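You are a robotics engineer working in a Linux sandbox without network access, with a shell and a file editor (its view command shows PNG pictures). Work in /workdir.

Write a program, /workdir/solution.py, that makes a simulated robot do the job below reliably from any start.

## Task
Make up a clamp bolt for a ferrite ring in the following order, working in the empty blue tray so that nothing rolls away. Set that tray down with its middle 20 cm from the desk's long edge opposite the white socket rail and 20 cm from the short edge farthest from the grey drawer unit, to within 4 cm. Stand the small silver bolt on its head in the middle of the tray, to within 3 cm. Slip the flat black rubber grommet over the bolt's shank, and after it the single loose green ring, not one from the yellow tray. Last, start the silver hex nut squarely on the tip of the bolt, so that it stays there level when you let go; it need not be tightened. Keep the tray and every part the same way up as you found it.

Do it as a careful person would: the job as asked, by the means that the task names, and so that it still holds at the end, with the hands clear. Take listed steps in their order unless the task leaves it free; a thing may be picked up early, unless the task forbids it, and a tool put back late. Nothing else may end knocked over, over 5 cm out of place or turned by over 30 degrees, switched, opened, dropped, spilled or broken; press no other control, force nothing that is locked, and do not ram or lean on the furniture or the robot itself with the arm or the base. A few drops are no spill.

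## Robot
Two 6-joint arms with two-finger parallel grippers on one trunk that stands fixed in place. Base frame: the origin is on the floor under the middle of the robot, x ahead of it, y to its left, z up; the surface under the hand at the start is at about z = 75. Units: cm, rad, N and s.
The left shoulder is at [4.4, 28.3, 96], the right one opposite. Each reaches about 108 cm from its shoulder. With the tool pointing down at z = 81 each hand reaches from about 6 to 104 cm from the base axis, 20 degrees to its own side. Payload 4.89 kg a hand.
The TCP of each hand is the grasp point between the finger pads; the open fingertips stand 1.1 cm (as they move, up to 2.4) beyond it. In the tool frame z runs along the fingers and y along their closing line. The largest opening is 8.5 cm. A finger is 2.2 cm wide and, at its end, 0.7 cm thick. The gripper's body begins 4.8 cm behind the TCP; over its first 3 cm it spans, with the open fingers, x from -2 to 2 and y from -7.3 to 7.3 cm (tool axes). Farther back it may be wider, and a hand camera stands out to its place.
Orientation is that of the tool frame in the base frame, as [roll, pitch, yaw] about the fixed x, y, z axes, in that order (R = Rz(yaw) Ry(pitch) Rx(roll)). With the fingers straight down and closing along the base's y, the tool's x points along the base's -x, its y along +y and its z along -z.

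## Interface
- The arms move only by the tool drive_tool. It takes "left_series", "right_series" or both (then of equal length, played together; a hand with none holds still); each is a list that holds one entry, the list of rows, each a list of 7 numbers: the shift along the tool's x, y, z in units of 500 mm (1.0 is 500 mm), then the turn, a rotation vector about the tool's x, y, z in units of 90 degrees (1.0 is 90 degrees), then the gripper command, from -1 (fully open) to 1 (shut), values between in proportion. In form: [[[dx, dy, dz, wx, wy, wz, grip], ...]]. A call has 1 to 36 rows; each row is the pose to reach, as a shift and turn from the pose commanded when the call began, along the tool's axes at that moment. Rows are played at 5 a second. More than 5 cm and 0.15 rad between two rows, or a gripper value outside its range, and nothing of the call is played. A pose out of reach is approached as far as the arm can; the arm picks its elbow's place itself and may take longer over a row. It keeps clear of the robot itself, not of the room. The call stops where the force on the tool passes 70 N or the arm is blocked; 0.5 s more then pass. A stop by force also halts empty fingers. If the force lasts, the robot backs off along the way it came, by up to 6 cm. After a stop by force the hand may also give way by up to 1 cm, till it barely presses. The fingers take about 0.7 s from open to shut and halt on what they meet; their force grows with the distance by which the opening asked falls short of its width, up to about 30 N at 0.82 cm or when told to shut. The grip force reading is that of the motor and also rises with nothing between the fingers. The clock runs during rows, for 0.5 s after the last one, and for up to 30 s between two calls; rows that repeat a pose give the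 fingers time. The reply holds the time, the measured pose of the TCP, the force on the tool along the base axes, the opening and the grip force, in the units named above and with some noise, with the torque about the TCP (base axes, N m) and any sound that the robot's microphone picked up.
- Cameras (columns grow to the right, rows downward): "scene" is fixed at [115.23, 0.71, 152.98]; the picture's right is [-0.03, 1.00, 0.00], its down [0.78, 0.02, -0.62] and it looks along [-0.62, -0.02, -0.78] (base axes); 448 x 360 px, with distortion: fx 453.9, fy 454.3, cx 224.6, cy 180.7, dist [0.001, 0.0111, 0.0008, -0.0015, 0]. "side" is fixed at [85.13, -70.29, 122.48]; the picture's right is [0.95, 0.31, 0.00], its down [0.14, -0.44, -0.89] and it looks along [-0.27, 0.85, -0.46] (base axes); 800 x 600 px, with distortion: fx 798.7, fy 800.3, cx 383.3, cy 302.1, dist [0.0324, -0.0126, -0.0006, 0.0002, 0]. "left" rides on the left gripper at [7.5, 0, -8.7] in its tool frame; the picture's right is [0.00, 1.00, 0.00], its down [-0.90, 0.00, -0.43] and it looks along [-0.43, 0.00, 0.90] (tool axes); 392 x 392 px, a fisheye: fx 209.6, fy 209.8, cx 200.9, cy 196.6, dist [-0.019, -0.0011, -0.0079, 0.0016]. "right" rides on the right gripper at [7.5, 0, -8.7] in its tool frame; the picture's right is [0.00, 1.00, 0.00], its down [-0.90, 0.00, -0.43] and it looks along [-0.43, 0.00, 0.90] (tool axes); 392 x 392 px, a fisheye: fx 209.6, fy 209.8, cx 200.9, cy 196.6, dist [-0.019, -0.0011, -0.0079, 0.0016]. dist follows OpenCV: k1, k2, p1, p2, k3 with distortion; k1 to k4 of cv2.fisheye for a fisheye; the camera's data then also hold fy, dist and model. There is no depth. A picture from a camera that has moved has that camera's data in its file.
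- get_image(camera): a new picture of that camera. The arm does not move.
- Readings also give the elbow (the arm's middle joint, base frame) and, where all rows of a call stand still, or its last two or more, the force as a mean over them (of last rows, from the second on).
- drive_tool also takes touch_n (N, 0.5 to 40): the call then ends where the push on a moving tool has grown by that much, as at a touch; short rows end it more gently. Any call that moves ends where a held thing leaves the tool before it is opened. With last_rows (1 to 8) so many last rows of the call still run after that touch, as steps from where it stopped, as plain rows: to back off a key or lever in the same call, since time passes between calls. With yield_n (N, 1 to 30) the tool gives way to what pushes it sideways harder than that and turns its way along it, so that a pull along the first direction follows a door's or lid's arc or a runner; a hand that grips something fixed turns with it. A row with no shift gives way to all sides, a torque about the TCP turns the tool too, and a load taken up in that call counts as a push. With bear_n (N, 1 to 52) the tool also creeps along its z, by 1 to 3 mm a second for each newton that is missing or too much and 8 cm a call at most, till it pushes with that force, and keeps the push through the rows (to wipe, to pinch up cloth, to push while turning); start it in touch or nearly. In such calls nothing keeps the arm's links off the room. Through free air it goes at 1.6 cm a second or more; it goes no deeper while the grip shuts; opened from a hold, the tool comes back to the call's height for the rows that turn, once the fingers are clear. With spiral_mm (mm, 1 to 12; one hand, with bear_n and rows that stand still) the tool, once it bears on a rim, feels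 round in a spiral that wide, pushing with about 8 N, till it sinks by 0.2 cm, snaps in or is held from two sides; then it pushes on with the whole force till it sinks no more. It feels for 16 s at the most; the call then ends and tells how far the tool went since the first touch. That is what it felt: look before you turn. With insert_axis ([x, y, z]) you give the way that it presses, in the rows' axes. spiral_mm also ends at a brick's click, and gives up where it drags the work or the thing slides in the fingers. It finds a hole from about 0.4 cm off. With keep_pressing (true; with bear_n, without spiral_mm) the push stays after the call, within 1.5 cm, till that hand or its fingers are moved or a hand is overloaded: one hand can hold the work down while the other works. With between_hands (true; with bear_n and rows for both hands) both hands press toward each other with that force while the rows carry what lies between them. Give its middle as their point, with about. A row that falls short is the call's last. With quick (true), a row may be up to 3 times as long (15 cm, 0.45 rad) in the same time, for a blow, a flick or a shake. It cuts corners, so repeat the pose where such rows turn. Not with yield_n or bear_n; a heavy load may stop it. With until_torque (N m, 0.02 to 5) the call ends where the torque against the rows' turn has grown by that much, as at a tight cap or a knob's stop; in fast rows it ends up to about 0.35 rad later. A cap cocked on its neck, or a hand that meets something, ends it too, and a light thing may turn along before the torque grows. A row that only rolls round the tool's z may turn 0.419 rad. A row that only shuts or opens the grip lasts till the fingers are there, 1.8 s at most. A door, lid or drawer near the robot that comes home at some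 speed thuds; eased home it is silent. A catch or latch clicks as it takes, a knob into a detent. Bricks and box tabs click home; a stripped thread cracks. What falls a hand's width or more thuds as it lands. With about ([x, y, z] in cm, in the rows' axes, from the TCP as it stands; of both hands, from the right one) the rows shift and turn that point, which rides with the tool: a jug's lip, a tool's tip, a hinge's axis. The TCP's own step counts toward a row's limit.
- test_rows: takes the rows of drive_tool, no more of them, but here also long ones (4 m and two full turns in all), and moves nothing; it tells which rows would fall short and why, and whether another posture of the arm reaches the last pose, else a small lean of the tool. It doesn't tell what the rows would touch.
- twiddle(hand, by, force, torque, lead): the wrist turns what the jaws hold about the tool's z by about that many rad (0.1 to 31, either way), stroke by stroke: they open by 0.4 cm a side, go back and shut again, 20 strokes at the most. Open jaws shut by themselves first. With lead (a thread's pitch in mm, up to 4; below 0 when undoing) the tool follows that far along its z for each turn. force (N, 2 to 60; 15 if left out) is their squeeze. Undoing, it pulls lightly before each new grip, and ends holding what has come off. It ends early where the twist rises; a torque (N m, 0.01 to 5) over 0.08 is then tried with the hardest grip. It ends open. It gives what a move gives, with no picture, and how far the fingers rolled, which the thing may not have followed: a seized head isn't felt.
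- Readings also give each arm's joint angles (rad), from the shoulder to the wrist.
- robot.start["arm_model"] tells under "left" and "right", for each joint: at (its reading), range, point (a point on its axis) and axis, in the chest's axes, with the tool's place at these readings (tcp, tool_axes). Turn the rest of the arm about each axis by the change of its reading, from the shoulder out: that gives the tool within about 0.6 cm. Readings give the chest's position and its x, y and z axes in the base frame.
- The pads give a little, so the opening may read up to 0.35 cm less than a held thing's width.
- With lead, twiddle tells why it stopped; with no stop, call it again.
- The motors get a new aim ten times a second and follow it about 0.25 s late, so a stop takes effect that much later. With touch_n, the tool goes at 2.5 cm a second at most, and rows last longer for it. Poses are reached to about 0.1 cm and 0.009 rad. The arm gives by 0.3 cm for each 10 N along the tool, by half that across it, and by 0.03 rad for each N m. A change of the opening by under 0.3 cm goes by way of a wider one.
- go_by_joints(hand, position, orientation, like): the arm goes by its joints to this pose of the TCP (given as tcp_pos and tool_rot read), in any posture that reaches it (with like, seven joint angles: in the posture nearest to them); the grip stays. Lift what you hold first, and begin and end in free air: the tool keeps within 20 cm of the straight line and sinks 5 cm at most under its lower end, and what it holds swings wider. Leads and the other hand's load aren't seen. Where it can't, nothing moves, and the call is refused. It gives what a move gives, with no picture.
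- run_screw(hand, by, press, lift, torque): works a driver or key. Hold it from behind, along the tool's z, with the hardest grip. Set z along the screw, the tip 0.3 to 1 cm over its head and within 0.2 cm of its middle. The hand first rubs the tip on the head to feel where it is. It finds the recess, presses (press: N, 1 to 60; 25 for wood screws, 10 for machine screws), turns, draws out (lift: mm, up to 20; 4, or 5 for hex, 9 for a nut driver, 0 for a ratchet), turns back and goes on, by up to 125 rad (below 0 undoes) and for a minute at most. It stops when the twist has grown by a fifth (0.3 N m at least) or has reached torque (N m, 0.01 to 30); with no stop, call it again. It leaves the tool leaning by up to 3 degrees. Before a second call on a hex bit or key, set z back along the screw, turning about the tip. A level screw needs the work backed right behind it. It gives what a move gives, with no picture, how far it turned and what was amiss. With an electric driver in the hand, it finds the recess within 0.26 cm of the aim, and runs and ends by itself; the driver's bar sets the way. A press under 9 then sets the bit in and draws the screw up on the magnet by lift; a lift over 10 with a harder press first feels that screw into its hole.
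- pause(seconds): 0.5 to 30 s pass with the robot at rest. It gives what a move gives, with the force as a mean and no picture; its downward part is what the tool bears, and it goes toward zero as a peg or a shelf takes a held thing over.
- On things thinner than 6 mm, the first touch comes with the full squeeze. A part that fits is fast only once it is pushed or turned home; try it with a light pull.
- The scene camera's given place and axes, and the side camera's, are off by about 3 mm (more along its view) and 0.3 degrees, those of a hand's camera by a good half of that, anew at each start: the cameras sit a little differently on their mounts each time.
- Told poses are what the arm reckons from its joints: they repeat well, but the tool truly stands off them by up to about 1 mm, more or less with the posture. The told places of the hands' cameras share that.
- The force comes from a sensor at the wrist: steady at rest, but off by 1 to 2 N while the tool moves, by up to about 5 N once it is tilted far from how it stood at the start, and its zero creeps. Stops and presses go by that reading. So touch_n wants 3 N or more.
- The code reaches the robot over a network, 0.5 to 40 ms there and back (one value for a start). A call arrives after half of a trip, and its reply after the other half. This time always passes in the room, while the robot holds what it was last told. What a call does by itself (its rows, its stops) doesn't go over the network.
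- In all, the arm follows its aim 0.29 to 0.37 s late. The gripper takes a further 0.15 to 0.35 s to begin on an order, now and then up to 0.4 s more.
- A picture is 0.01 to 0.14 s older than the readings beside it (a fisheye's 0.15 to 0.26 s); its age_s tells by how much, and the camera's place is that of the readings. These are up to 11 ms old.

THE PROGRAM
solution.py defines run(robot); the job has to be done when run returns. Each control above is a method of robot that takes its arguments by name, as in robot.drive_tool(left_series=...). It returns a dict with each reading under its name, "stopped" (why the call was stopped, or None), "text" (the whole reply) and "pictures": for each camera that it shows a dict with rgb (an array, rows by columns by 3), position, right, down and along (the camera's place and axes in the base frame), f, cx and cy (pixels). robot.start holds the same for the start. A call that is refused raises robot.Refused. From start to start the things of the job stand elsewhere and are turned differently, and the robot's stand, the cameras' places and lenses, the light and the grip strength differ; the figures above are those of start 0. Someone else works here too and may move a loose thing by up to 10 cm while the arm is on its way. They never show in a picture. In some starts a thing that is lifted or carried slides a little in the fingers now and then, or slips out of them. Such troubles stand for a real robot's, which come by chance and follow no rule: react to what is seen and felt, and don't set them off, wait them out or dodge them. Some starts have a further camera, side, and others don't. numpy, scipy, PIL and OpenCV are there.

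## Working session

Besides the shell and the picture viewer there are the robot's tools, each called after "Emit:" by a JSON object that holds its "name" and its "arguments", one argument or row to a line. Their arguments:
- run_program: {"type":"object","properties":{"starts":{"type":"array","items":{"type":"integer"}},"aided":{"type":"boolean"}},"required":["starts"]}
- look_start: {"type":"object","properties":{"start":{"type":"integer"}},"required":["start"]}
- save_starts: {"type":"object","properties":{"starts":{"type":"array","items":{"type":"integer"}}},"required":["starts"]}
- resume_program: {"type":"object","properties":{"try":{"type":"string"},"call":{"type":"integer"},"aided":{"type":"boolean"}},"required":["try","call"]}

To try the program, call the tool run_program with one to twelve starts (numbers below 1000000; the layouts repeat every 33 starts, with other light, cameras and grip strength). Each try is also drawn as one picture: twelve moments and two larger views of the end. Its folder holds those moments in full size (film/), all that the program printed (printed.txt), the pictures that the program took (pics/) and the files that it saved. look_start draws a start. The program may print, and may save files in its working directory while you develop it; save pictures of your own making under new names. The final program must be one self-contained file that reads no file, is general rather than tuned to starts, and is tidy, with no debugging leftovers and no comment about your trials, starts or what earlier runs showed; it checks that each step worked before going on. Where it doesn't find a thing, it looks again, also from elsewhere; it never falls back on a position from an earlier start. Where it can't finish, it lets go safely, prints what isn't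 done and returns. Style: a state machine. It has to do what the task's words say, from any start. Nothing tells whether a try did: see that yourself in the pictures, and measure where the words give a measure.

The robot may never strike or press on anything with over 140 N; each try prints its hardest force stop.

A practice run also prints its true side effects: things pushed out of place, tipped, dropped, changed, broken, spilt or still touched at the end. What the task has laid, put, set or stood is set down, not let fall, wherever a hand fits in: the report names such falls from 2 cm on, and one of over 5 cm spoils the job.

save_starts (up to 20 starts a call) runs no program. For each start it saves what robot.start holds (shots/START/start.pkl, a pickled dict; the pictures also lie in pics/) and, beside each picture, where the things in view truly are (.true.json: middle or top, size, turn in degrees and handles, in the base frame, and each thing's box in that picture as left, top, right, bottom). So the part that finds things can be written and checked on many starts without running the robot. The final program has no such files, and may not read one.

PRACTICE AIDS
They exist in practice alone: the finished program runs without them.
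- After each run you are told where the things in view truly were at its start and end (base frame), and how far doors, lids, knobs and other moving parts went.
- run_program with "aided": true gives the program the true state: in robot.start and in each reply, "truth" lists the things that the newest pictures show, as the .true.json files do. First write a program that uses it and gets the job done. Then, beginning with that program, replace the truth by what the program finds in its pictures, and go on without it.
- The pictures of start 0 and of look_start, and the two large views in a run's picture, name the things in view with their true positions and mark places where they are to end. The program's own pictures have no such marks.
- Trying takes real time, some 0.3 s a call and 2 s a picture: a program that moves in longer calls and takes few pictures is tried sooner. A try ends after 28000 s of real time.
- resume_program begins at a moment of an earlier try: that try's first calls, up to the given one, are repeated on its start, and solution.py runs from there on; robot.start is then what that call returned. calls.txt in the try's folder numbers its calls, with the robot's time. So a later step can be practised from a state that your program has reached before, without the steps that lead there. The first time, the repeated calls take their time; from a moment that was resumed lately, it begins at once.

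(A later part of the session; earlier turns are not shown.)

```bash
    along: float = 0.0  # how far the fingers stand off the thing's middle, along the heading
    turns: tuple = (0.0,)  # the hand grips once at each of these turns from the heading

    @property
    def opening(self):
        return max(self.width, 1.0) + 1.2

    def pose(self, xy, z, opening, turn=0.0):
        return Pose.gripping(xy + self.along * unit(self.heading), z, self.heading + turn, self.tilt, opening)

    def poses(self, part):
        poses = [self.pose(part.xy, part.z, self.opening, turn) for turn in self.turns]
        return [*poses, poses[0].shifted(z=6)]

    def room(self, xy, obstacles):
        """The gap between the fingers and the nearest obstacle."""
        lean, gap = TRAY_HEIGHT * np.tan(self.tilt), np.inf
        for turn in np.unique(np.linspace(min(self.turns), max(self.turns), 7)):
            along, across = (turned(obstacles - xy, -self.heading - turn) - [self.along, 0]).T
            past = np.maximum(along - max(-lean, 0), -along - max(lean, 0)) - FINGER_HALF
            aside = np.maximum(np.abs(across) - self.opening / 2 - FINGER_THICK, self.width / 2 - np.abs(across))
            gap = np.hypot(np.maximum(past, 0), np.maximum(aside, 0)).min(initial=gap)
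        return gap

    def hindrance(self, xy, obstacles):
        """How much obstacles are in the way of the fingers and of the camera."""
        along, across = turned(obstacles - xy, -self.heading).T
        hidden = np.any((along > -2.2) & (along < 0) & (np.abs(across) < 0.8))
        room = self.room(xy, obstacles)
        return 2 * max(1.2 - room, 0) ** 2 + 3 * (room < 0.12) + hidden


def ways_to_grip(part):
    """The headings at which a part can be gripped, each with the width that the pads meet."""
    width = GRIPS[part.kind][0]
    if part.kind == "fallen bolt":
        return [(part.yaw + k * np.pi / 2, 2.05 if k % 2 else width) for k in range(4)]
    if part.kind == "nut":  # flats first; a nut that is gripped askew turns itself square
        return [(part.yaw + (k + 0.5) * np.pi / 3, width) for k in range(6)]
    return [(heading, width) for heading in HEADINGS]


def tray_walls(tray):
    steps = np.linspace(-1, 1, 41)
    return tray.place((TRAY_HALF - TRAY_SKIN / 2) * [p for s in steps for p in ((s, -1), (s, 1), (-1, s), (1, s))])


@dataclass(frozen=True)
class Hold:
    """Something in the fingers."""

    kind: str
    offset: np.ndarray  # the middle of its foot, in the tool frame
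    turn: float = 0.0  # its yaw from the hand's heading


class State(Enum):
    FIND_DESK = auto()
    SURVEY = auto()
    SET_TRAY = auto()
    STAND_BOLT = auto()
    ADD_GROMMET = auto()
    ADD_RING = auto()
    START_NUT = auto()
    TAKE_OFF_NUT = auto()
    INSPECT = auto()
    LET_GO = auto()
    DONE = auto()
    GIVE_UP = auto()


MIDDLE = [(0.0, 0.0)]
ASIDE = [(way * x, 0.0) for way in (-1, 1) for x in (3.7, 3.9, 4.1, 4.3)]  # places in the tray beside the stack
BUILD = [State.STAND_BOLT, State.ADD_GROMMET, State.ADD_RING, State.START_NUT, State.DONE]


class Job:
    """The state machine. Each state's method returns the next state; a Setback leads to LET_GO."""

    TRIES = 10

    def __init__(self, robot):
        self.arms = [Arm(robot, "right"), Arm(robot, "left")]
        self.arm = None  # the one at work
        self.tries = Counter()
        self.corner = None
        self.tray = None  # while it stands at its goal
        self.tray_leads = []
        self.spots = []
        self.stack = []
        self.fitter = None  # the arm that builds the stack
        self.axis = None  # the bolt's place
        self.hold = None

    def run(self):
        handlers = {
            State.FIND_DESK: self.find_desk,
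            State.SURVEY: self.survey,
            State.SET_TRAY: self.set_tray,
            State.STAND_BOLT: self.stand_bolt,
            State.ADD_GROMMET: lambda: self.mount("grommet"),
            State.ADD_RING: lambda: self.mount("ring"),
            State.START_NUT: lambda: self.mount("nut"),
            State.TAKE_OFF_NUT: self.take_off_nut,
            State.INSPECT: self.inspect,
            State.LET_GO: self.let_go,
        }
        state = State.FIND_DESK
        while state in handlers:
            self.tries[state] += 1
            if self.tries[state] > self.TRIES * (5 if state in (State.INSPECT, State.LET_GO) else 1):
                print(f"Giving up at {state.name}.")
                state = State.GIVE_UP
                break
            try:
                state = handlers[state]()
            except Setback as setback:
                print(f"{state.name}: {setback}")
                state = State.LET_GO
        self.finish(state)

    # Places

    def on_desk(self, xy):
        local = self.corner.local(xy)
        return np.all((local > 0) & (local < DESK_SIZE), -1)

    def in_tray(self, xy, inset=0.3):
        return np.all(np.abs(self.tray.local(xy)) < TRAY_HALF - inset, -1)

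    def level(self, xy):
        return TRAY_FLOOR if self.tray and self.in_tray(xy, 0.0) else DESK_Z

    def within_reach(self, xy):
        return min(apart(xy, arm.base[:2]) for arm in self.arms) < 104

    def fixtures(self):
        """The outlines of the tray and of the stack."""
        return np.vstack([tray_walls(self.tray), *(part.corners[:, :2] for part in self.stack)])

    def use(self, arm):
        if arm is not self.arm:
            for other in [self.arm] if self.arm else self.arms:
                if other is not arm:
                    other.park()
            self.arm = arm

    def easiest(self, options, needed=True):
        """Of options (cost, arm, poses, result), the result of the cheapest whose poses are all within reach."""
        best, choice = np.inf, None
        for cost, arm, poses, result in options:
            cost += 0.1 * (arm is not self.arm)
            if cost < best:
                cost += max(arm.strain(p) for p in poses) + 0.02 * abs(wrap(poses[0].heading - arm.pose.heading))
                if cost < best:
                    best, choice = cost, result
        if needed and choice is None:
            raise Setback("it is out of reach")
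        return choice

    # Looking

    def look_at(self, xy, distance, slants, headings=HEADINGS):
        """A picture in which this place is at one of these slants from the way that the fingers point."""
        def options():
            for tilt, slant, heading, arm in product(TILTS, slants, headings, self.arms):
                ray = distance * np.array([-np.sin(slant), 0, np.cos(slant)])
                pose = Pose.putting(arm.camera + ray, at(xy, DESK_Z), heading, tilt)
                yield abs(tilt) + 0.7 * max(tilt, 0) + 0.3 * (slant < 0), arm, [pose], (arm, pose)

        arm, pose = self.easiest(options())
        self.use(arm)
        arm.travel(pose)
        return arm.look()

    def look_closely(self, xy):
        """A picture that shows a place a little from the side, and not from behind the tray's wall or the stack."""
        fixture = min(self.fixtures() - xy, key=np.linalg.norm)
        if np.linalg.norm(fixture) < 2.5:
            return self.look_at(xy, 17, [0.35], np.arctan2(*fixture[::-1]) + np.linspace(-0.5, 0.5, 5))
        return self.look_at(xy, 17, [0.35, -0.27])

    def uncluttered(self, view, z):
        """A view of a loose part on this level, with the tray or the stack painted over."""
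        if z == DESK_Z:
            return view.without(np.vstack([at(tray_walls(self.tray), z + rise) for rise in (0, TRAY_HEIGHT)]))
        return view.without(np.vstack([part.corners for part in self.stack])) if self.stack else view

    def spots_in(self, view):
        """The spots in a view, and the obstacles on the desk."""
        if not self.tray:
            return find_spots(view, self.on_desk)
        outside, obstacles = find_spots(self.uncluttered(view, DESK_Z), self.on_desk)
        inside, _ = find_spots(self.uncluttered(view, TRAY_FLOOR), self.in_tray)
        return [s for s in outside if not self.in_tray(s.xy)] + [replace(s, colour=None) for s in inside], obstacles

    def scan(self, shift=0.0):
        """Look over all of the desk that is within reach."""
        self.spots, self.tray_leads = [], []
        for row, across in enumerate(np.arange(12.0, DESK_SIZE[0], 20) + shift):
            for along in (np.arange(12.0, DESK_SIZE[1], 21) + shift)[::-1 if row % 2 else 1]:
                xy = self.corner.place([across, along])
                if self.within_reach(xy):
                    view = self.look_at(xy, 28, [0.15])
                    self.spots += self.spots_in(view)[0]
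                    self.tray_leads += [(area, frame.xy) for area, frame, _ in blue_patches(view)
                                        if 20 < area < 200 and self.on_desk(frame.xy)]

    def best_lead(self, colour, tried):
        """The place with the clearest spots of this colour, and how clear they are."""
        spots = [s for s in self.spots if s.colour in (colour, None) and self.within_reach(s.xy)
                 and all(apart(s.xy, xy) > 1.2 for xy in tried)]
        scores = [s.weight / 100 + sum(sorted(t.weight for t in spots if apart(s.xy, t.xy) < 1.3)[-2:]) / 2 for s in spots]
        return (spots[np.argmax(scores)].xy, max(scores)) if spots else (None, 0.0)

    def locate(self, *kinds):
        """A loose part of one of these kinds and the obstacles around it, from a close look."""
        for least, shift in ((0.55, 0.0), (0.3, 9.0), (0.05, None)):
            tried = []
            for _ in range(7):
                xy, score = self.best_lead(COLOURS[kinds[0]], tried)
                if score < least:
                    break
                view = self.look_closely(xy)
                spots, obstacles = self.spots_in(view)
                self.spots = [s for s in self.spots if apart(s.xy, xy) > 2.5]
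                self.spots += [replace(s, weight=1.5 * s.weight) for s in spots if apart(s.xy, xy) < 13]
                seed = min((s.xy for s in spots if apart(s.xy, xy) < 2.0), key=lambda p: apart(p, xy), default=xy)
                z = self.level(seed)
                part = identify(self.uncluttered(view, z), seed, z, {*kinds, *(("spacer", *SEATS) if z == DESK_Z else ())})
                if part and part.kind in kinds:
                    distances = np.linalg.norm(obstacles - part.xy, axis=1)
                    size = np.linalg.norm(part.corners[:, :2] - part.xy, axis=1).max()
                    obstacles = obstacles[(distances > size + 1.2) & (distances < 9) & (z == DESK_Z)]
                    return part, np.vstack([obstacles, self.fixtures()])
                tried.append(xy)
            if shift is not None:
                self.scan(shift)
        raise Setback(f"the {kinds[0]} is nowhere to be seen")

    def locate_tray(self):
        for shift in (9.0, None):
            for _, xy in sorted(self.tray_leads, key=lambda lead: -lead[0])[:3]:
                for _ in range(2):
                    view = self.look_at(xy, 25, [0.1])
                    tray, patches = find_tray(view), blue_patches(view)
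                    if tray:
                        self.tray_leads = [(np.inf, tray.xy)]
                        return tray, view
                    xy = patches[0][1].xy if patches else xy
            if shift is not None:
                self.scan(shift)
        raise Setback("the tray is nowhere to be seen")

    def measure(self, part):
        """Where a loose part, or the bolt of the stack, stands now, by a new picture from where the hand is."""
        view = self.arm.look()
        if self.stack and part is self.stack[0]:
            parts = self.stack
        else:
            view, parts = self.uncluttered(view, part.z), [part]
        found = refine(view, search(view, parts, 0.7))[0]
        if found.match < 0.5 or not (len(parts) > 1 or colour_suits(view, found)):
            raise Setback(f"the {part.kind} is no longer where it was")
        return found

    def opposite_views(self, xy, headings):
        """Two pictures of a place from opposite sides, so that the camera's error cancels."""
        place, arm = at(xy, DESK_Z + 5.2), self.fitter
        heading = self.easiest((0, arm, [Pose(place, h), Pose(place, h + np.pi)], h) for h in headings)
        self.use(arm)
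        arm.travel(Pose(place, heading))
        first = arm.look()
        arm.move(Pose(place, heading + np.pi))
        return first, arm.look()

    def sight(self, views, parts):
        """Where these parts stand by two opposite views, or None if the views don't show them as a stack."""
        first, second = fits = [fit_stack(view, parts) for view in views]
        if not all(fits) or apart(first[-1].xy, second[-1].xy) > 0.9:
            return None
        if len(parts) < 3:
            self.fitter.bias = self.fitter.bias + at(second[-1].xy - first[-1].xy, 0) / 2 @ self.fitter.axes
        return [replace(a, xy=(a.xy + b.xy) / 2) for a, b in zip(first, second)]

    def find_stack(self, view):
        """The stack as it stands now: its top part may be missing, and it may have been moved."""
        ahead = np.cos(2 * HEADINGS) > 0.7
        others = [s.xy for s in find_spots(view, self.in_tray)[0] if apart(s.xy, self.axis) > 1.0]
        places = [self.axis, *sorted(others, key=lambda xy: apart(xy, self.axis))[:3]]
        for headings, xy in product((HEADINGS[ahead], HEADINGS[ahead] + np.pi / 2), places):
            views = self.opposite_views(xy, headings)
            parts = [replace(part, xy=part.xy - self.axis + xy) for part in self.stack]
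            stack = self.sight(views, parts) or (len(parts) > 1 and self.sight(views, parts[:-1]))
            if stack:
                return stack
        return []

    # Handling

    def any_grip(self, part, obstacles):
        """The easiest grip on a part, with upright fingers if they reach that far."""
        stances = [(tilt, 0.0) for tilt in TILTS] + [(0.0, along) for along in (-0.35, 0.35, -0.7, 0.7)]
        grips = (Grip(arm, heading, width, tilt, along)
                 for (tilt, along), (heading, width), arm in product(stances, ways_to_grip(part), self.arms))
        return self.easiest(
            (0.7 * (g.tilt != 0) + abs(g.tilt) + max(g.tilt, 0) + 1.5 * g.along**2 + 0.3 * g.width
             + g.hindrance(part.xy, obstacles), g.arm, g.poses(part), g) for g in grips)

    def centring_grip(self, part, obstacles):
        """Upright grips of the fitter from different sides, which leave a part right between the fingers.
        None where they are out of reach or have no room."""
        grips = (Grip(self.fitter, heading, width, turns=tuple(way * np.radians(GRIP_TURNS[part.kind])))
                 for (heading, width), way in product(ways_to_grip(part), (1, -1)))
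        return self.easiest(((g.hindrance(part.xy, obstacles), g.arm, g.poses(part), g) for g in grips
                             if g.room(part.xy, obstacles) > 0.2 and g.arm.can_roll(g.poses(part))), needed=False)

    def raising_grip(self, bolt):
        """The slanting grip on the shank of a bolt that lies in the tray, or None if there is no room for it."""
        grips = (Grip(arm, bolt.yaw, GRIPS["bolt"][0], RAISING_TILTS[0], 0.3) for arm in self.arms)
        return self.easiest(((0, g.arm, g.poses(bolt), g) for g in grips
                             if bolt.z == TRAY_FLOOR and g.room(bolt.xy, self.fixtures()) > 0.8), needed=False)

    def pick(self, part, grip, height=None):
        """Grip a part where it stands, with the fingertips this high above its foot. Returns its place."""
        arm, height = grip.arm, height or GRIPS[part.kind][1]
        self.use(arm)
        arm.travel(grip.pose(part.xy, part.z + HOVER, grip.opening), grip.opening + 2.5)
        xy = self.measure(part).xy
        pose = grip.pose(xy, part.z, grip.opening)
        arm.asked = grip.opening
        arm.move(pose.shifted(z=2.6))
        ground = arm.lower(pose.pos[2])
        if ground is None or ground > 0.3:
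            raise Setback(f"the fingers did not get down beside the {part.kind}")
        for turn in grip.turns:
            if arm.load:
                arm.release(grip.opening - grip.width)
            pose = grip.pose(xy, part.z + ground + height, grip.width, turn)
            arm.move(pose.shifted(z=0.3))
            arm.move(pose)
            if not arm.close(grip.width):
                raise Setback(f"the fingers closed on {arm.opening:.2f} cm, not on the {part.kind}")
            offset = arm.in_hand(at(xy, part.z + ground)) * [1, 0, 1]
            xy = (arm.tcp + arm.axes @ offset)[:2]
        self.spots = [s for s in self.spots if apart(s.xy, part.xy) > 2.0]
        self.hold = Hold(part.kind, offset, part.yaw - arm.pose.heading)
        return xy

    def carry(self, xy, heading, tilt):
        """Lift the load just clear of the tray's rim and take it slowly to above a place."""
        arm, hold = self.arm, self.hold
        pose = Pose.putting(hold.offset, at(xy, DESK_Z + GRIPS[hold.kind][2]), heading, tilt)
        arm.move(arm.pose.shifted(z=max(pose.pos[2] - arm.pose.pos[2], 0.3)), 0.8)
        arm.move(pose, 1.2)

    def lower_load(self, z):
        """Lower the load onto a level. Returns how far above that it came to bear."""
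        arm = self.arm
        touch = arm.lower(z - (arm.axes @ self.hold.offset)[2])
        if touch is None:
            raise Setback(f"nothing bears the {self.hold.kind}")
        return touch

    def leave(self):
        self.arm.release()
        self.hold = None
        self.arm.move(self.arm.pose.shifted(z=HOVER), 1.0)

    def put_in_tray(self, places, headings=HEADINGS, tilt=None):
        """Set the load down on the tray's floor, at whichever place leaves most room."""
        arm, hold, obstacles = self.arm, self.hold, self.fixtures()
        tilt = arm.pose.tilt if tilt is None else tilt

        def options():
            for xy, heading in product(self.tray.place(places), headings):
                pose = Pose.putting(hold.offset, at(xy, TRAY_FLOOR), heading, tilt)
                room = Grip(arm, heading, arm.opening, tilt, -hold.offset[0] * np.cos(tilt)).room(xy, obstacles)
                cost = 2 * max(1.2 - room, 0) ** 2 - np.linalg.norm(obstacles - xy, axis=1).min()
                yield cost, arm, [pose, pose.shifted(z=HOVER)], (xy, heading)

        xy, heading = self.easiest(options())
        self.carry(xy, heading, tilt)
        self.lower_load(TRAY_FLOOR)
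        self.leave()
        if hold.kind == "bolt":
            self.stack, self.axis = [Part("bolt", xy, TRAY_FLOOR)], xy
        else:
            self.spots.append(Spot(xy, COLOURS[hold.kind], 3.0))

    def centre_bolt(self):
        """Let the fingers centre the bolt, which tells its place more exactly than the camera can."""
        bolt = self.stack[0]
        grip = self.centring_grip(bolt, tray_walls(self.tray))
        if not grip:
            raise Setback("there is no room around the bolt")
        self.axis = self.pick(bolt, grip, 0.2 + SEATS[list(SEATS)[len(self.stack)]])
        self.stack = [replace(part, xy=self.axis) for part in self.stack]
        self.leave()

    def add_to_stack(self):
        """Count the load as part of the stack, till the next inspection shows whether it is."""
        hold = self.hold
        self.stack.append(Part(hold.kind, self.axis, TRAY_FLOOR + SEATS[hold.kind], self.arm.pose.heading + hold.turn))

    # States

    def find_desk(self):
        for xy in ((50, -8), (45, 5), (45, -22), (62, -5), (35, -8)):
            self.corner = find_corner(self.look_at(xy, 29, [0.15], [0.0]))
            if self.corner:
                return State.SURVEY
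        raise Setback("the desk's corner is nowhere to be seen")

    def survey(self):
        self.scan()
        return State.SET_TRAY

    def set_tray(self):
        goal, (width, height, _) = self.corner.place(TRAY_GOAL), GRIPS["tray"]
        obstacles = self.spots_in(self.look_at(goal, 24, [0.1]))[1]
        tray, view = self.locate_tray()
        obstacles = np.vstack([obstacles, self.spots_in(view)[1]])
        obstacles = obstacles[np.any(np.abs(tray.local(obstacles)) > TRAY_HALF + 1.5, -1)]

        def grips():
            for tilt, side, along, flip, arm in product(TILTS, range(4), (0, -3, 3), (0, np.pi), self.arms):
                outward, wall = unit(side * np.pi / 2), side * np.pi / 2 + np.pi / 2
                xy = tray.place(outward * (TRAY_HALF - TRAY_SKIN / 2) + along * unit(wall))
                grip = Grip(arm, tray.yaw + wall + flip, width, tilt)
                pose = grip.pose(xy, DESK_Z + height, width)
                cost = abs(tilt) + 0.15 * apart(xy, tray.xy) + 2 * max(1.2 - grip.room(xy, obstacles), 0) ** 2
                yield cost, arm, [pose, pose.shifted(z=6)], (arm, pose)

        arm, pose = self.easiest(grips())
        offset = (at(tray.xy, DESK_Z) - pose.pos) @ pose.axes

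        def places():
            near = obstacles[np.linalg.norm(obstacles - goal, axis=1) < 15]
            for shift, turn in product([(0, 0)] + [r * unit(a) for r in (1.1, 2.2) for a in HEADINGS[::3]], HEADINGS):
                place = Frame(goal + shift, tray.yaw + turn)
                room = np.linalg.norm(np.maximum(np.abs(place.local(near)) - TRAY_HALF, 0), axis=1).min(initial=9)
                there = Pose.putting(offset, at(place.xy, DESK_Z), pose.heading + turn, pose.tilt)
                if room > 0.3:
                    cost = 0.2 * np.hypot(*shift) + 0.2 * max(3.5 - room, 0) ** 2
                    yield cost, arm, [there, there.shifted(z=6)], (place.xy, there.heading)

        xy, heading = self.easiest(places())
        self.use(arm)
        arm.travel(pose.shifted(z=2.5), 2.2)
        if not tray_is_there(arm.look(), tray):
            raise Setback("the tray is no longer where it was")
        if arm.lower(pose.pos[2], 0.0) is not None:
            raise Setback("the fingers did not get down astride the tray's wall")
        if not arm.close(width):
            raise Setback("the fingers missed the tray's wall")
        self.hold = Hold("tray", offset)
        self.tray_leads = [(np.inf, xy), (200, (tray.xy + xy) / 2), (199, tray.xy)]
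        self.carry(xy, heading, pose.tilt)
        self.lower_load(DESK_Z)
        self.leave()
        return State.INSPECT

    def stand_bolt(self):
        """Stand the bolt in the middle of the tray. A fallen one is laid there first, and then raised."""
        bolt, obstacles = self.locate("bolt", *["fallen bolt"][:self.tries[State.STAND_BOLT] - 1])
        raising = bolt.kind == "fallen bolt" and self.raising_grip(bolt)
        xy = self.pick(bolt, raising or self.any_grip(bolt, obstacles))
        if bolt.kind == "bolt":
            self.put_in_tray(MIDDLE)
        elif raising:
            self.hold = Hold("bolt", self.arm.in_hand(at(xy - unit(bolt.yaw), bolt.z + 0.5)))
            self.put_in_tray(MIDDLE, tilt=RAISING_TILTS[1])
        else:
            laid = replace(bolt, xy=self.tray.xy, z=TRAY_FLOOR)
            self.put_in_tray(MIDDLE, [h for h in HEADINGS if all(
                self.raising_grip(replace(laid, yaw=h + self.hold.turn + error)) for error in (-0.2, 0.2))])
        return State.INSPECT

    def mount(self, kind):
        """Put a part onto the bolt. One that can't be centred where it lies is brought to a clear place first."""
        part, obstacles = self.locate(kind)
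        grip = self.centring_grip(part, obstacles)
        if not grip or apart(part.xy, self.axis) < 3.4:
            self.pick(part, self.any_grip(part, obstacles))
            self.put_in_tray(ASIDE)
            return State.INSPECT
        if kind != "nut":
            self.centre_bolt()
        self.pick(part, grip)
        arm, offset, over_tip = self.arm, self.hold.offset, at(self.axis, TRAY_FLOOR + SEATS["nut"] + 0.35)
        pose = self.easiest((0, arm, [p], p) for p in (Pose.putting(offset, over_tip, heading) for heading in HEADINGS))
        self.carry(self.axis, pose.heading, 0.0)
        arm.settle(pose, offset)
        if not -0.25 < self.lower_load(TRAY_FLOOR + SEATS[kind]) < 0.8 * SHAPES[kind][0].top:
            raise Setback(f"the {kind} did not come down onto its seat")
        self.add_to_stack()
        self.leave()
        return State.INSPECT

    def take_off_nut(self):
        """Lift off a nut that doesn't sit squarely, for another try."""
        nut, arm = self.stack.pop(), self.fitter
        self.spots.append(Spot(nut.xy, COLOURS["nut"], 3.0))
        grips = (Grip(arm, heading, 1.08) for heading, _ in ways_to_grip(nut))
        grip = self.easiest((abs((nut.xy - self.axis) @ unit(g.heading + np.pi / 2)), arm, g.poses(nut), g) for g in grips)
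        pose = grip.pose(nut.xy, nut.z + 0.08, grip.width)
        arm.travel(pose.shifted(z=1.0), grip.opening)
        if arm.lower(pose.pos[2], 0.0) is not None or not arm.close(grip.width):
            self.stack.append(nut)
            raise Setback("the fingers missed the nut")
        self.hold = Hold("nut", arm.in_hand(at(nut.xy, nut.z)) * [1, 0, 1])
        self.put_in_tray(ASIDE)
        return State.INSPECT

    def inspect(self):
        """See how far the job has come."""
        self.tray = None
        tray, view = self.locate_tray()
        if apart(self.corner.local(tray.xy), TRAY_GOAL) > 3.0:
            return State.SET_TRAY
        self.tray = tray
        self.fitter = self.fitter or min(self.arms, key=lambda arm: apart(arm.base[:2], tray.xy))
        if not self.stack:
            return State.STAND_BOLT
        before, self.stack = self.stack, self.find_stack(view)
        count = len(self.stack)
        if count < len(before):
            self.spots.append(Spot(self.axis, None, 2.0))
        if count == 4:  # the nut hides the bolt
            shift = self.stack[2].xy - before[2].xy
            self.axis = self.axis + shift * (np.linalg.norm(shift) > 0.25)
            return State.DONE if apart(self.stack[3].xy, self.axis) < 0.14 else State.TAKE_OFF_NUT
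        if count:  # the camera overrules the fingers only where the two clearly differ
            shift = self.stack[0].xy - self.axis
            self.axis = self.axis + shift * np.interp(np.linalg.norm(shift), [0.12, 0.2], [0.2, 1.0])
        if count == 1 and apart(self.axis, tray.xy) > 1.2:
            self.stack = []
            self.spots.append(Spot(self.axis, None, 3.0))
        return BUILD[len(self.stack)]

    def let_go(self):
        """Set down whatever is held, clear of the stack, and take the hand away."""
        arm, hold = self.arm, self.hold
        if hold and not arm.load:
            self.spots.append(Spot(arm.tcp[:2], COLOURS.get(hold.kind, ""), 3.0))
            if self.stack and hold.kind in list(SEATS)[len(self.stack):] and apart(arm.tcp[:2], self.axis) < 5:
                self.add_to_stack()
        elif hold and self.stack and hold.kind in list(SEATS)[1:]:
            self.put_in_tray(ASIDE)
            return State.INSPECT
        elif hold:
            arm.lower(DESK_Z + 2.0)
        self.leave()
        return State.INSPECT if self.corner else State.FIND_DESK

    def finish(self, state):
        try:
            if self.arm.load:
                self.arm.lower(DESK_Z + 2.0)
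                self.leave()
            self.arm.park()
        except Setback as setback:
            print(f"The hand could not be taken away: {setback}")
        if state is not State.DONE:
            print("Not done:", ", ".join(["tray", *SEATS][min(len(self.stack), 3) + 1 if self.tray else 0:]))


def run(robot):
    Job(robot).run()
E
python - <<'E'
s=open('/workdir/src/d_match.py').read()
s=s.rstrip('\n')+'''


def fit_stack(view, parts):
    """These parts where a picture shows them one on the other, or None if it doesn't."""
    stack = refine(view, search(view, parts[:3], 1.2))
    if len(parts) == 4:
        stack, gain = find_nut(view, stack)
        return stack if gain > 0.3 and stack[0].match > 0.6 else None
    if stack[0].match < 0.6 or (len(parts) > 1 and not colour_suits(view, stack[-1])):
        return None
    if len(parts) == 3:
        stack[0] = replace(stack[0], xy=find_tip(view, stack[0], stack[2]))
    return stack


'''
open('/workdir/src/d_match.py','w').write(s)
E
./build.sh final; awk 'length>125' solution.py
```

```text
1296 solution.py
    for outline in cv2.findContours(cv2.morphologyEx(blue, cv2.MORPH_OPEN, disc), cv2.RETR_EXTERNAL, cv2.CHAIN_APPROX_NONE)[0]:
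```

```bash
cd /workdir; ls; ls src dev; wc -l src/*.py; cat build.sh; cat dev/rec.py
```

```text
__pycache__
build.sh
dev
lst.py
mont.py
pics
runs
shots
solution.py
src
src_v018
start0
dev:
arm0.py
base.py
data.py
e1.py
e2.py
e3.py
e4.py
fit0.py
fits.py
ident.pkl
ident.py
ident2.pkl
ident2.py
ident2_0.pkl
ident2_1.pkl
quick.py
rec.py
showlog.py
tip.py
tip2.py
x1.py
x10.py
x11.py
x12.py
x13.py
x2.py
x3.py
x4.py
x5.py

src:
a_head.py
b_view.py
c_spots.py
d_match.py
e_big.py
f_arm.py
g_job.py
  115 src/a_head.py
   62 src/b_view.py
   52 src/c_spots.py
  223 src/d_match.py
   75 src/e_big.py
  187 src/f_arm.py
  582 src/g_job.py
 1296 total
#!/bin/sh
cd /workdir
if [ "$1" = final ]; then cat src/*.py > solution.py; else cat src/*.py dev/rec.py $2 > solution.py; fi
python -m py_compile solution.py && wc -l solution.py


# ---------------- dev recorder ----------------
import pickle as _pk, sys as _sys, time as _time, traceback as _tb
_LOG = []; _T = {}; _ST = {"t": 0.0, "calls": 0}
_NM = {'M6 bolt': 'bolt', 'rubber grommet': 'grommet', 'green ferrite ring': 'ring', 'M6 nut': 'nut', 'brass spacer': 'spacer', 'blue board tray': 'tray'}
def _upd(rep):
    for t in rep.get('truth') or []:
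        if t['name'] in _NM and 'centre' in t: _T[_NM[t['name']]] = t
def _tr():
    return ' '.join(f"{k[0]}({t['centre'][0]},{t['centre'][1]},{t['centre'][2]}{'' if not t.get('tilt') else ',T%d' % t['tilt']})" for k, t in sorted(_T.items()) if k != 'spacer')
class _Robot:
    def __init__(s, r): s.r = r; s.start = r.start; s.Refused = r.Refused; _upd(r.start)
    def get_image(s, **k):
        _ST['calls'] += 1; rep = s.r.get_image(**k); _upd(rep); _ST['pic'] = rep['pictures'][k['camera']]; return rep
    def drive_tool(s, **k):
        _ST['calls'] += 1; rep = s.r.drive_tool(**k); _upd(rep); _ST['t'] = rep['time']; _ST['rep'] = rep
        j = _ST.get('job')
        if j and j.hold and j.hold.kind in _T and any(_NM.get(t['name']) == j.hold.kind for t in rep.get('truth') or []):
            n = j.arm.name; R = Rotation.from_euler('xyz', rep[n + '_tool_rot']).as_matrix(); t = _T[j.hold.kind]
            o = (np.array(t['centre']) - rep[n + '_tcp_pos']) @ R
            if _ST.get('hold') is not j.hold: _ST['hold'] = j.hold; _ST['o'] = o
            if np.linalg.norm(o - _ST['o']) > (0.24 if j.hold.kind != 'tray' else .6): _say('SLIDE', j.hold.kind, (o - _ST['o']).round(2), 'tilt', t['tilt'], 'w', rep[n + '_width']); _print('SLIDE', _OUT[-1]); _ST['o'] = o
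        if rep['stopped'] and 'changed by as much' not in rep['stopped']: _say('STOP', rep['stopped'], rep['text'][-300:].replace('\n', ' '))
        return rep
    def __getattr__(s, n): return getattr(s.r, n)
def _say(*a): _OUT.append(f"[{_ST['calls']} {_ST['t']:.0f}s] " + ' '.join(str(x) for x in a))
_OUT = []
_look = Arm.look
def _look2(self):
    v = _look(self); f = _sys._getframe(1); names = []
    while f and len(names) < 3:
        if not f.f_code.co_name.startswith(('_', '<', 'run')): names.append(f.f_code.co_name)
        f = f.f_back
    _LOG.append(dict(tag='/'.join(names[::-1]), cam=self.name, pic=_ST['pic'], T=dict(_T), call=_ST['calls'], fits=[], arm=dict(pos=self.tcp, axes=self.axes, width=self.opening, bias=self.bias.copy())))
    return v
Arm.look = _look2
_refine = refine
def refine(view, parts, *a, **k):
    out = _refine(view, parts, *a, **k)
    _LOG[-1]['fits'].append([dict(vars(p)) for p in out])
    _say(f"  #{len(_LOG)-1} {_LOG[-1]['tag']}", ' '.join(f"{p.kind}{'H' if p.held else ''}({p.xy[0]:.2f},{p.xy[1]:.2f})" for p in out), f"m{out[0].match:.2f}")
    return out
def _wrap(cls, name, fmt):
    f = getattr(cls, name)
    def g(self, *a, **k):
        r = f(self, *a, **k); _say(name, fmt(self, a, r)); return r
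    g.__code__ = g.__code__.replace(co_name='_' + name); setattr(cls, name, g)
_wrap(Arm, 'lower', lambda s, a, r: f"{s.name} {None if r is None else round(r, 2)} err {(s.tcp - a[0].pos)[:2].round(2)} F{_ST['rep'][s.name + '_contact_force']} h{s.pose.heading:.2f} t{s.pose.tilt:.2f}")
_wrap(Arm, 'close', lambda s, a, r: f"{r} w{s.opening} gf{_ST['rep'][s.name + '_gripper_force']}")
for _n in ('find_desk', 'survey', 'set_tray', 'stand_bolt', 'mount', 'inspect', 'let_go'):
    _wrap(Job, _n, lambda s, a, r: f"{a} -> {r.name} {_tr()}")
_ji = Job.__init__
def _jinit(self, r): _ji(self, r); _ST['job'] = self
Job.__init__ = _jinit
_print = print
def print(*a):
    _say('PRINT', *a)
    if not str(a[0]).startswith('held'): _print(f"[{_ST['calls']}]", *a)
_run = run
def run(robot):
    t = _time.process_time()
    try: _run(_Robot(robot))
    except Exception: _print(_tb.format_exc()[-1500:])
    finally:
        _pk.dump(_LOG, open('log.pkl', 'wb')); open('trace.txt', 'w').write('\n'.join(_OUT) + '\n')
        _print(_tr(), 'calls', _ST['calls'], 'pics', len(_LOG), 'cpu', round(_time.process_time() - t))
```

```bash
cd /workdir; cat src/a_head.py src/b_view.py src/c_spots.py
```

```text
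"""Make up a clamp bolt in the blue tray: tray, bolt, grommet, ferrite ring, nut.

Things are found with the hand cameras by fitting their known shapes to the pictures.
Lengths are in cm and angles in rad, in the robot's base frame.
"""
from collections import Counter
from copy import copy
from dataclasses import dataclass, replace
from enum import Enum, auto
from itertools import product

import cv2
import numpy as np
from numpy.lib.stride_tricks import sliding_window_view
from scipy.optimize import least_squares
from scipy.spatial.transform import Rotation

DESK_Z = 75.0
DESK_SIZE = np.array([80.0, 160.0])
TRAY_GOAL = np.array([20.0, 20.0])  # from the desk's corner away from the rail and the drawers
TRAY_HALF = np.array([7.5, 5.5])
TRAY_HEIGHT = 2.2
TRAY_SKIN = 0.2
TRAY_FLOOR = DESK_Z + TRAY_SKIN

FULL_OPENING = 8.5
FINGER_HALF = 1.1
FINGER_THICK = 1.3  # at the height of the tray's rim
HOVER = 3.4  # this far above the ground the fingers clear the tray's rim and the stack
RAISING_TILTS = -0.95, 0.5  # of the hand, as it takes up a fallen bolt and as it stands it on its head


@dataclass(frozen=True)
class Prism:
    """An upright piece of a part: round, six-sided, or a box that spans a stretch along the part's yaw."""

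    sides: int
    radius: float  # half its width
    hole: float
    foot: float
    top: float
    span: tuple = (0.0, 0.0)

    def corners(self, yaw):
        around = 1.16 * self.radius * unit(yaw + np.arange(12) * np.pi / 6).T
        if self.sides == 4:
            around = turned(list(product(self.span, (-self.radius, self.radius))), yaw)
        return np.vstack([at(around, self.foot), at(around, self.top)])

    def outside(self, xy, yaw):
        """How far these points are outside its wall."""
        if self.sides == 0:
            return np.hypot(xy[..., 0], xy[..., 1]) - self.radius
        if self.sides == 4:
            along, across = (xy @ np.float32(unit(yaw + a)) for a in (0, np.pi / 2))
            return np.maximum(np.maximum(self.span[0] - along, along - self.span[1]), np.abs(across) - self.radius)
        return np.max([np.abs(xy @ np.float32(unit(yaw + (k + 0.5) * np.pi / 3))) for k in range(3)], 0) - self.radius


SHAPES = {
    "bolt": (Prism(6, 0.5, 0.0, 0.0, 0.4), Prism(0, 0.3, 0.0, 0.4, 2.0)),
    "grommet": (Prism(0, 0.8, 0.41, 0.0, 0.5),),
    "ring": (Prism(0, 1.13, 0.73, 0.0, 1.0),),
    "nut": (Prism(6, 0.5, 0.26, 0.0, 0.5),),
    "spacer": (Prism(6, 0.4, 0.18, 0.0, 1.0),),
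    "fallen bolt": (Prism(4, 0.52, 0.0, 0.25, 0.75, (-1.0, -0.6)), Prism(4, 0.33, 0.0, 0.75, 0.98, (-0.95, -0.55)),
                    Prism(4, 0.29, 0.0, 0.25, 0.5, (-0.6, 1.0)), Prism(4, 0.15, 0.0, 0.5, 0.66, (-0.6, 1.0))),
}
COLOURS = {"bolt": "silver", "grommet": "black", "ring": "green", "nut": "silver", "fallen bolt": "silver"}
# How each is handled: (width between the pads, height of the fingertips above its foot, height of carrying).
GRIPS = {
    "tray": (0.2, 0.8, 3.0),
    "bolt": (0.58, 0.6, 3.3),
    "grommet": (1.56, 0.12, 2.7),
    "ring": (2.35, 0.3, 3.0),
    "nut": (1.0, 0.12, 2.7),
    "fallen bolt": (1.08, 0.08, 2.9),
}
# The turns of the hand, in degrees, at which a part is gripped one after the other to centre it.
GRIP_TURNS = {"bolt": (0, 90), "grommet": (0, 90, 0), "ring": (0,), "nut": (0, 60, 120)}
# The finished stack from the bottom up, with the height of each foot above the tray's floor.
SEATS = {"bolt": 0.0, "grommet": 0.4, "ring": 0.9, "nut": 2.0}


class Setback(Exception):
    """A step did not work."""


def wrap(angle, period=2 * np.pi):
    return (angle + period / 2) % period - period / 2


def unit(angle):
    return np.array([np.cos(angle), np.sin(angle)])


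def turned(xy, angle):
    c, s = unit(angle)
    return np.asarray(xy) @ np.array([[c, s], [-s, c]])


def at(xy, z):
    xy = np.asarray(xy, float)
    return np.concatenate([xy, np.full(xy.shape[:-1] + (1,), z)], -1)


def apart(a, b):
    return float(np.linalg.norm(np.subtract(a, b)))


def fingertip(opening):
    """How far the fingers reach beyond the TCP."""
    return np.interp(opening, [2.3, 3.5, 5.0, FULL_OPENING], [2.42, 2.32, 2.11, 1.1])


class View:
    """One picture of a hand camera, with the pose and the opening of that hand."""

    def __init__(self, picture, tcp, axes, opening, bias=(0.0, 0.0, 0.0)):
        self.rgb = np.ascontiguousarray(picture["rgb"], np.uint8)
        self.eye = np.array(picture["position"], float) - axes @ bias
        u, _, vt = np.linalg.svd(np.array([picture[k] for k in ("right", "down", "along")], float))
        self.frame = u @ vt
        self.focal = np.array([picture["f"], picture.get("fy", picture["f"])])
        self.centre = np.array([picture["cx"], picture["cy"]])
        self.lens = np.append(np.array(picture.get("dist", np.zeros(4)))[3::-1], 1.0)
        self.tcp, self.axes, self.opening = tcp, axes, opening
        self.painted = np.zeros(self.rgb.shape[:2], np.uint8)

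    def without(self, points):
        """This view with the thing that spans these points painted over."""
        view, hull = copy(self), np.zeros_like(self.painted)
        cv2.fillConvexPoly(hull, cv2.convexHull(np.int32(self.project(points).round())), 1)
        view.painted = cv2.dilate(hull, np.ones((5, 5), np.uint8))
        surroundings = cv2.medianBlur(cv2.inpaint(self.rgb, view.painted, 3, cv2.INPAINT_TELEA), 61)
        view.rgb = np.where(view.painted[..., None], surroundings, self.rgb)
        return view

    def project(self, points):
        q = (points - self.eye) @ self.frame.T
        r = np.hypot(q[..., 0], q[..., 1]) + 1e-9
        angle = np.minimum(np.arctan2(r, q[..., 2]), 1.5)
        return q[..., :2] * (angle * np.polyval(self.lens, angle**2) / r)[..., None] * self.focal + self.centre

    def rays(self, pixels):
        m = (pixels - self.centre) / self.focal
        r = np.hypot(m[..., 0], m[..., 1]) + 1e-9
        angle = r
        for _ in range(5):
            angle = r / np.polyval(self.lens, angle**2)
        return np.concatenate([m * (np.sin(angle) / r)[..., None], np.cos(angle)[..., None]], -1) @ self.frame

    def ground(self, pixels, z):
        """Where the rays of these pixels meet the level z."""
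        rays = self.rays(pixels)
        return self.eye[:2] + rays[..., :2] / rays[..., 2:] * (z - self.eye[2])

    def shows(self, points):
        """Whether these points are in the picture and not behind the gripper."""
        uv = self.project(points)
        size = np.array(self.rgb.shape[1::-1])
        inside = np.all((uv > 1) & (uv < size - 2), -1)
        inside &= np.linalg.norm(uv - self.centre, axis=-1) < 0.54 * size[0]
        eye, d = (self.eye - self.tcp) @ self.axes, (points - self.eye) @ self.axes
        per_x = d[..., 1:] / np.maximum(-d[..., :1], 1e-6)
        front, back, body = (eye[1:] + per_x * (eye[0] - x) for x in (FINGER_HALF, -FINGER_HALF, 2.0))
        past_tips = (front[..., 1] > fingertip(self.opening) + 0.5) | (d[..., 0] >= 0)
        between = (np.abs(back[..., 0]) < self.opening / 2) & (body[..., 1] > -3.3)
        return inside & (past_tips | between)

    def from_above(self, low, high, z, cell):
        """The level z between two corners, as an image indexed by [x, y]: (colours, seen, places)."""
        xy = np.stack(np.meshgrid(*(np.arange(a, b, cell) for a, b in zip(low, high)), indexing="ij"), -1)
        uv = self.project(at(xy, z)).astype(np.float32)
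        return cv2.remap(self.rgb, uv, None, cv2.INTER_LINEAR), self.shows(at(xy, z)), xy


def blur(image, sigma):
    return cv2.GaussianBlur(np.asarray(image, np.float32), (0, 0), sigma)


@dataclass(frozen=True)
class Spot:
    """Something small that stands out in one picture."""

    xy: np.ndarray
    colour: str  # None if it can't be told
    weight: float  # 1 for a clear spot with nothing around it


def find_spots(view, region):
    """The spots that a picture shows in a region, and all places there that are not plain ground."""
    cell, span = 0.15, 1.1 * (view.eye[2] - DESK_Z) + 4
    rgb, seen, xy = view.from_above(view.eye[:2] - span, view.eye[:2] + span, DESK_Z + 0.4, cell)
    seen &= region(xy)
    desk = seen & (np.linalg.norm(xy - view.eye[:2], axis=-1) < span)
    if desk.sum() < 2000:
        return [], np.zeros((0, 2))
    rgb[~seen] = np.median(rgb[desk], 0)
    colour, ground = blur(rgb, 0.8) + 20, np.float32(cv2.medianBlur(rgb, 31)) + 20
    contrast = np.log(colour / ground)
    usual = contrast[desk]
    for _ in range(3):
        whiten = np.linalg.inv(np.linalg.cholesky(np.cov(usual.T) + 2e-5 * np.eye(3))).T
        usual = usual[((usual @ whiten) ** 2).sum(-1) < 12]
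    odd = np.float32(((contrast @ whiten) ** 2).sum(-1) * seen)
    energy = np.sqrt(blur(odd, 0.25 / cell))
    r = np.hypot(*np.mgrid[-22:23, -22:23]) * cell
    collar = np.float32((r > 2.0) & (r < 3.3))
    seen = cv2.erode(np.uint8(seen), np.ones((7, 7), np.uint8)) > 0
    crowding = cv2.filter2D(np.float32(seen & (energy > 4)), -1, collar) / (cv2.filter2D(np.float32(seen), -1, collar) + 1)
    spots = []
    for i, j in np.argwhere((energy == cv2.dilate(energy, np.uint8(r < 2.0))) & (energy > 3.5) & desk & seen):
        near = np.linalg.norm(xy - xy[i, j], axis=-1) < 2.0
        share = np.maximum(odd[near] - 0.3 * energy[i, j] ** 2, 0)
        share /= share.sum()
        red, green, blue = tint = share @ colour[near]
        if green > 1.06 * max(red, blue):
            name = "green"
        elif tint.mean() < 0.62 * ground[i, j].mean():
            name = "black"
        else:
            name = "silver" if max(red / blue, blue / red) < 1.1 * ground[i, j, 0] / ground[i, j, 2] else "other"
        middle = np.round(share @ np.argwhere(near)).astype(int)
        weight = min(energy[i, j] / 8, 1) * np.exp(-crowding[tuple(middle)] / 0.15)
        spots.append(Spot(share @ xy[near], name, float(weight)))
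    return spots, xy[desk & seen & (energy > 6)]
```

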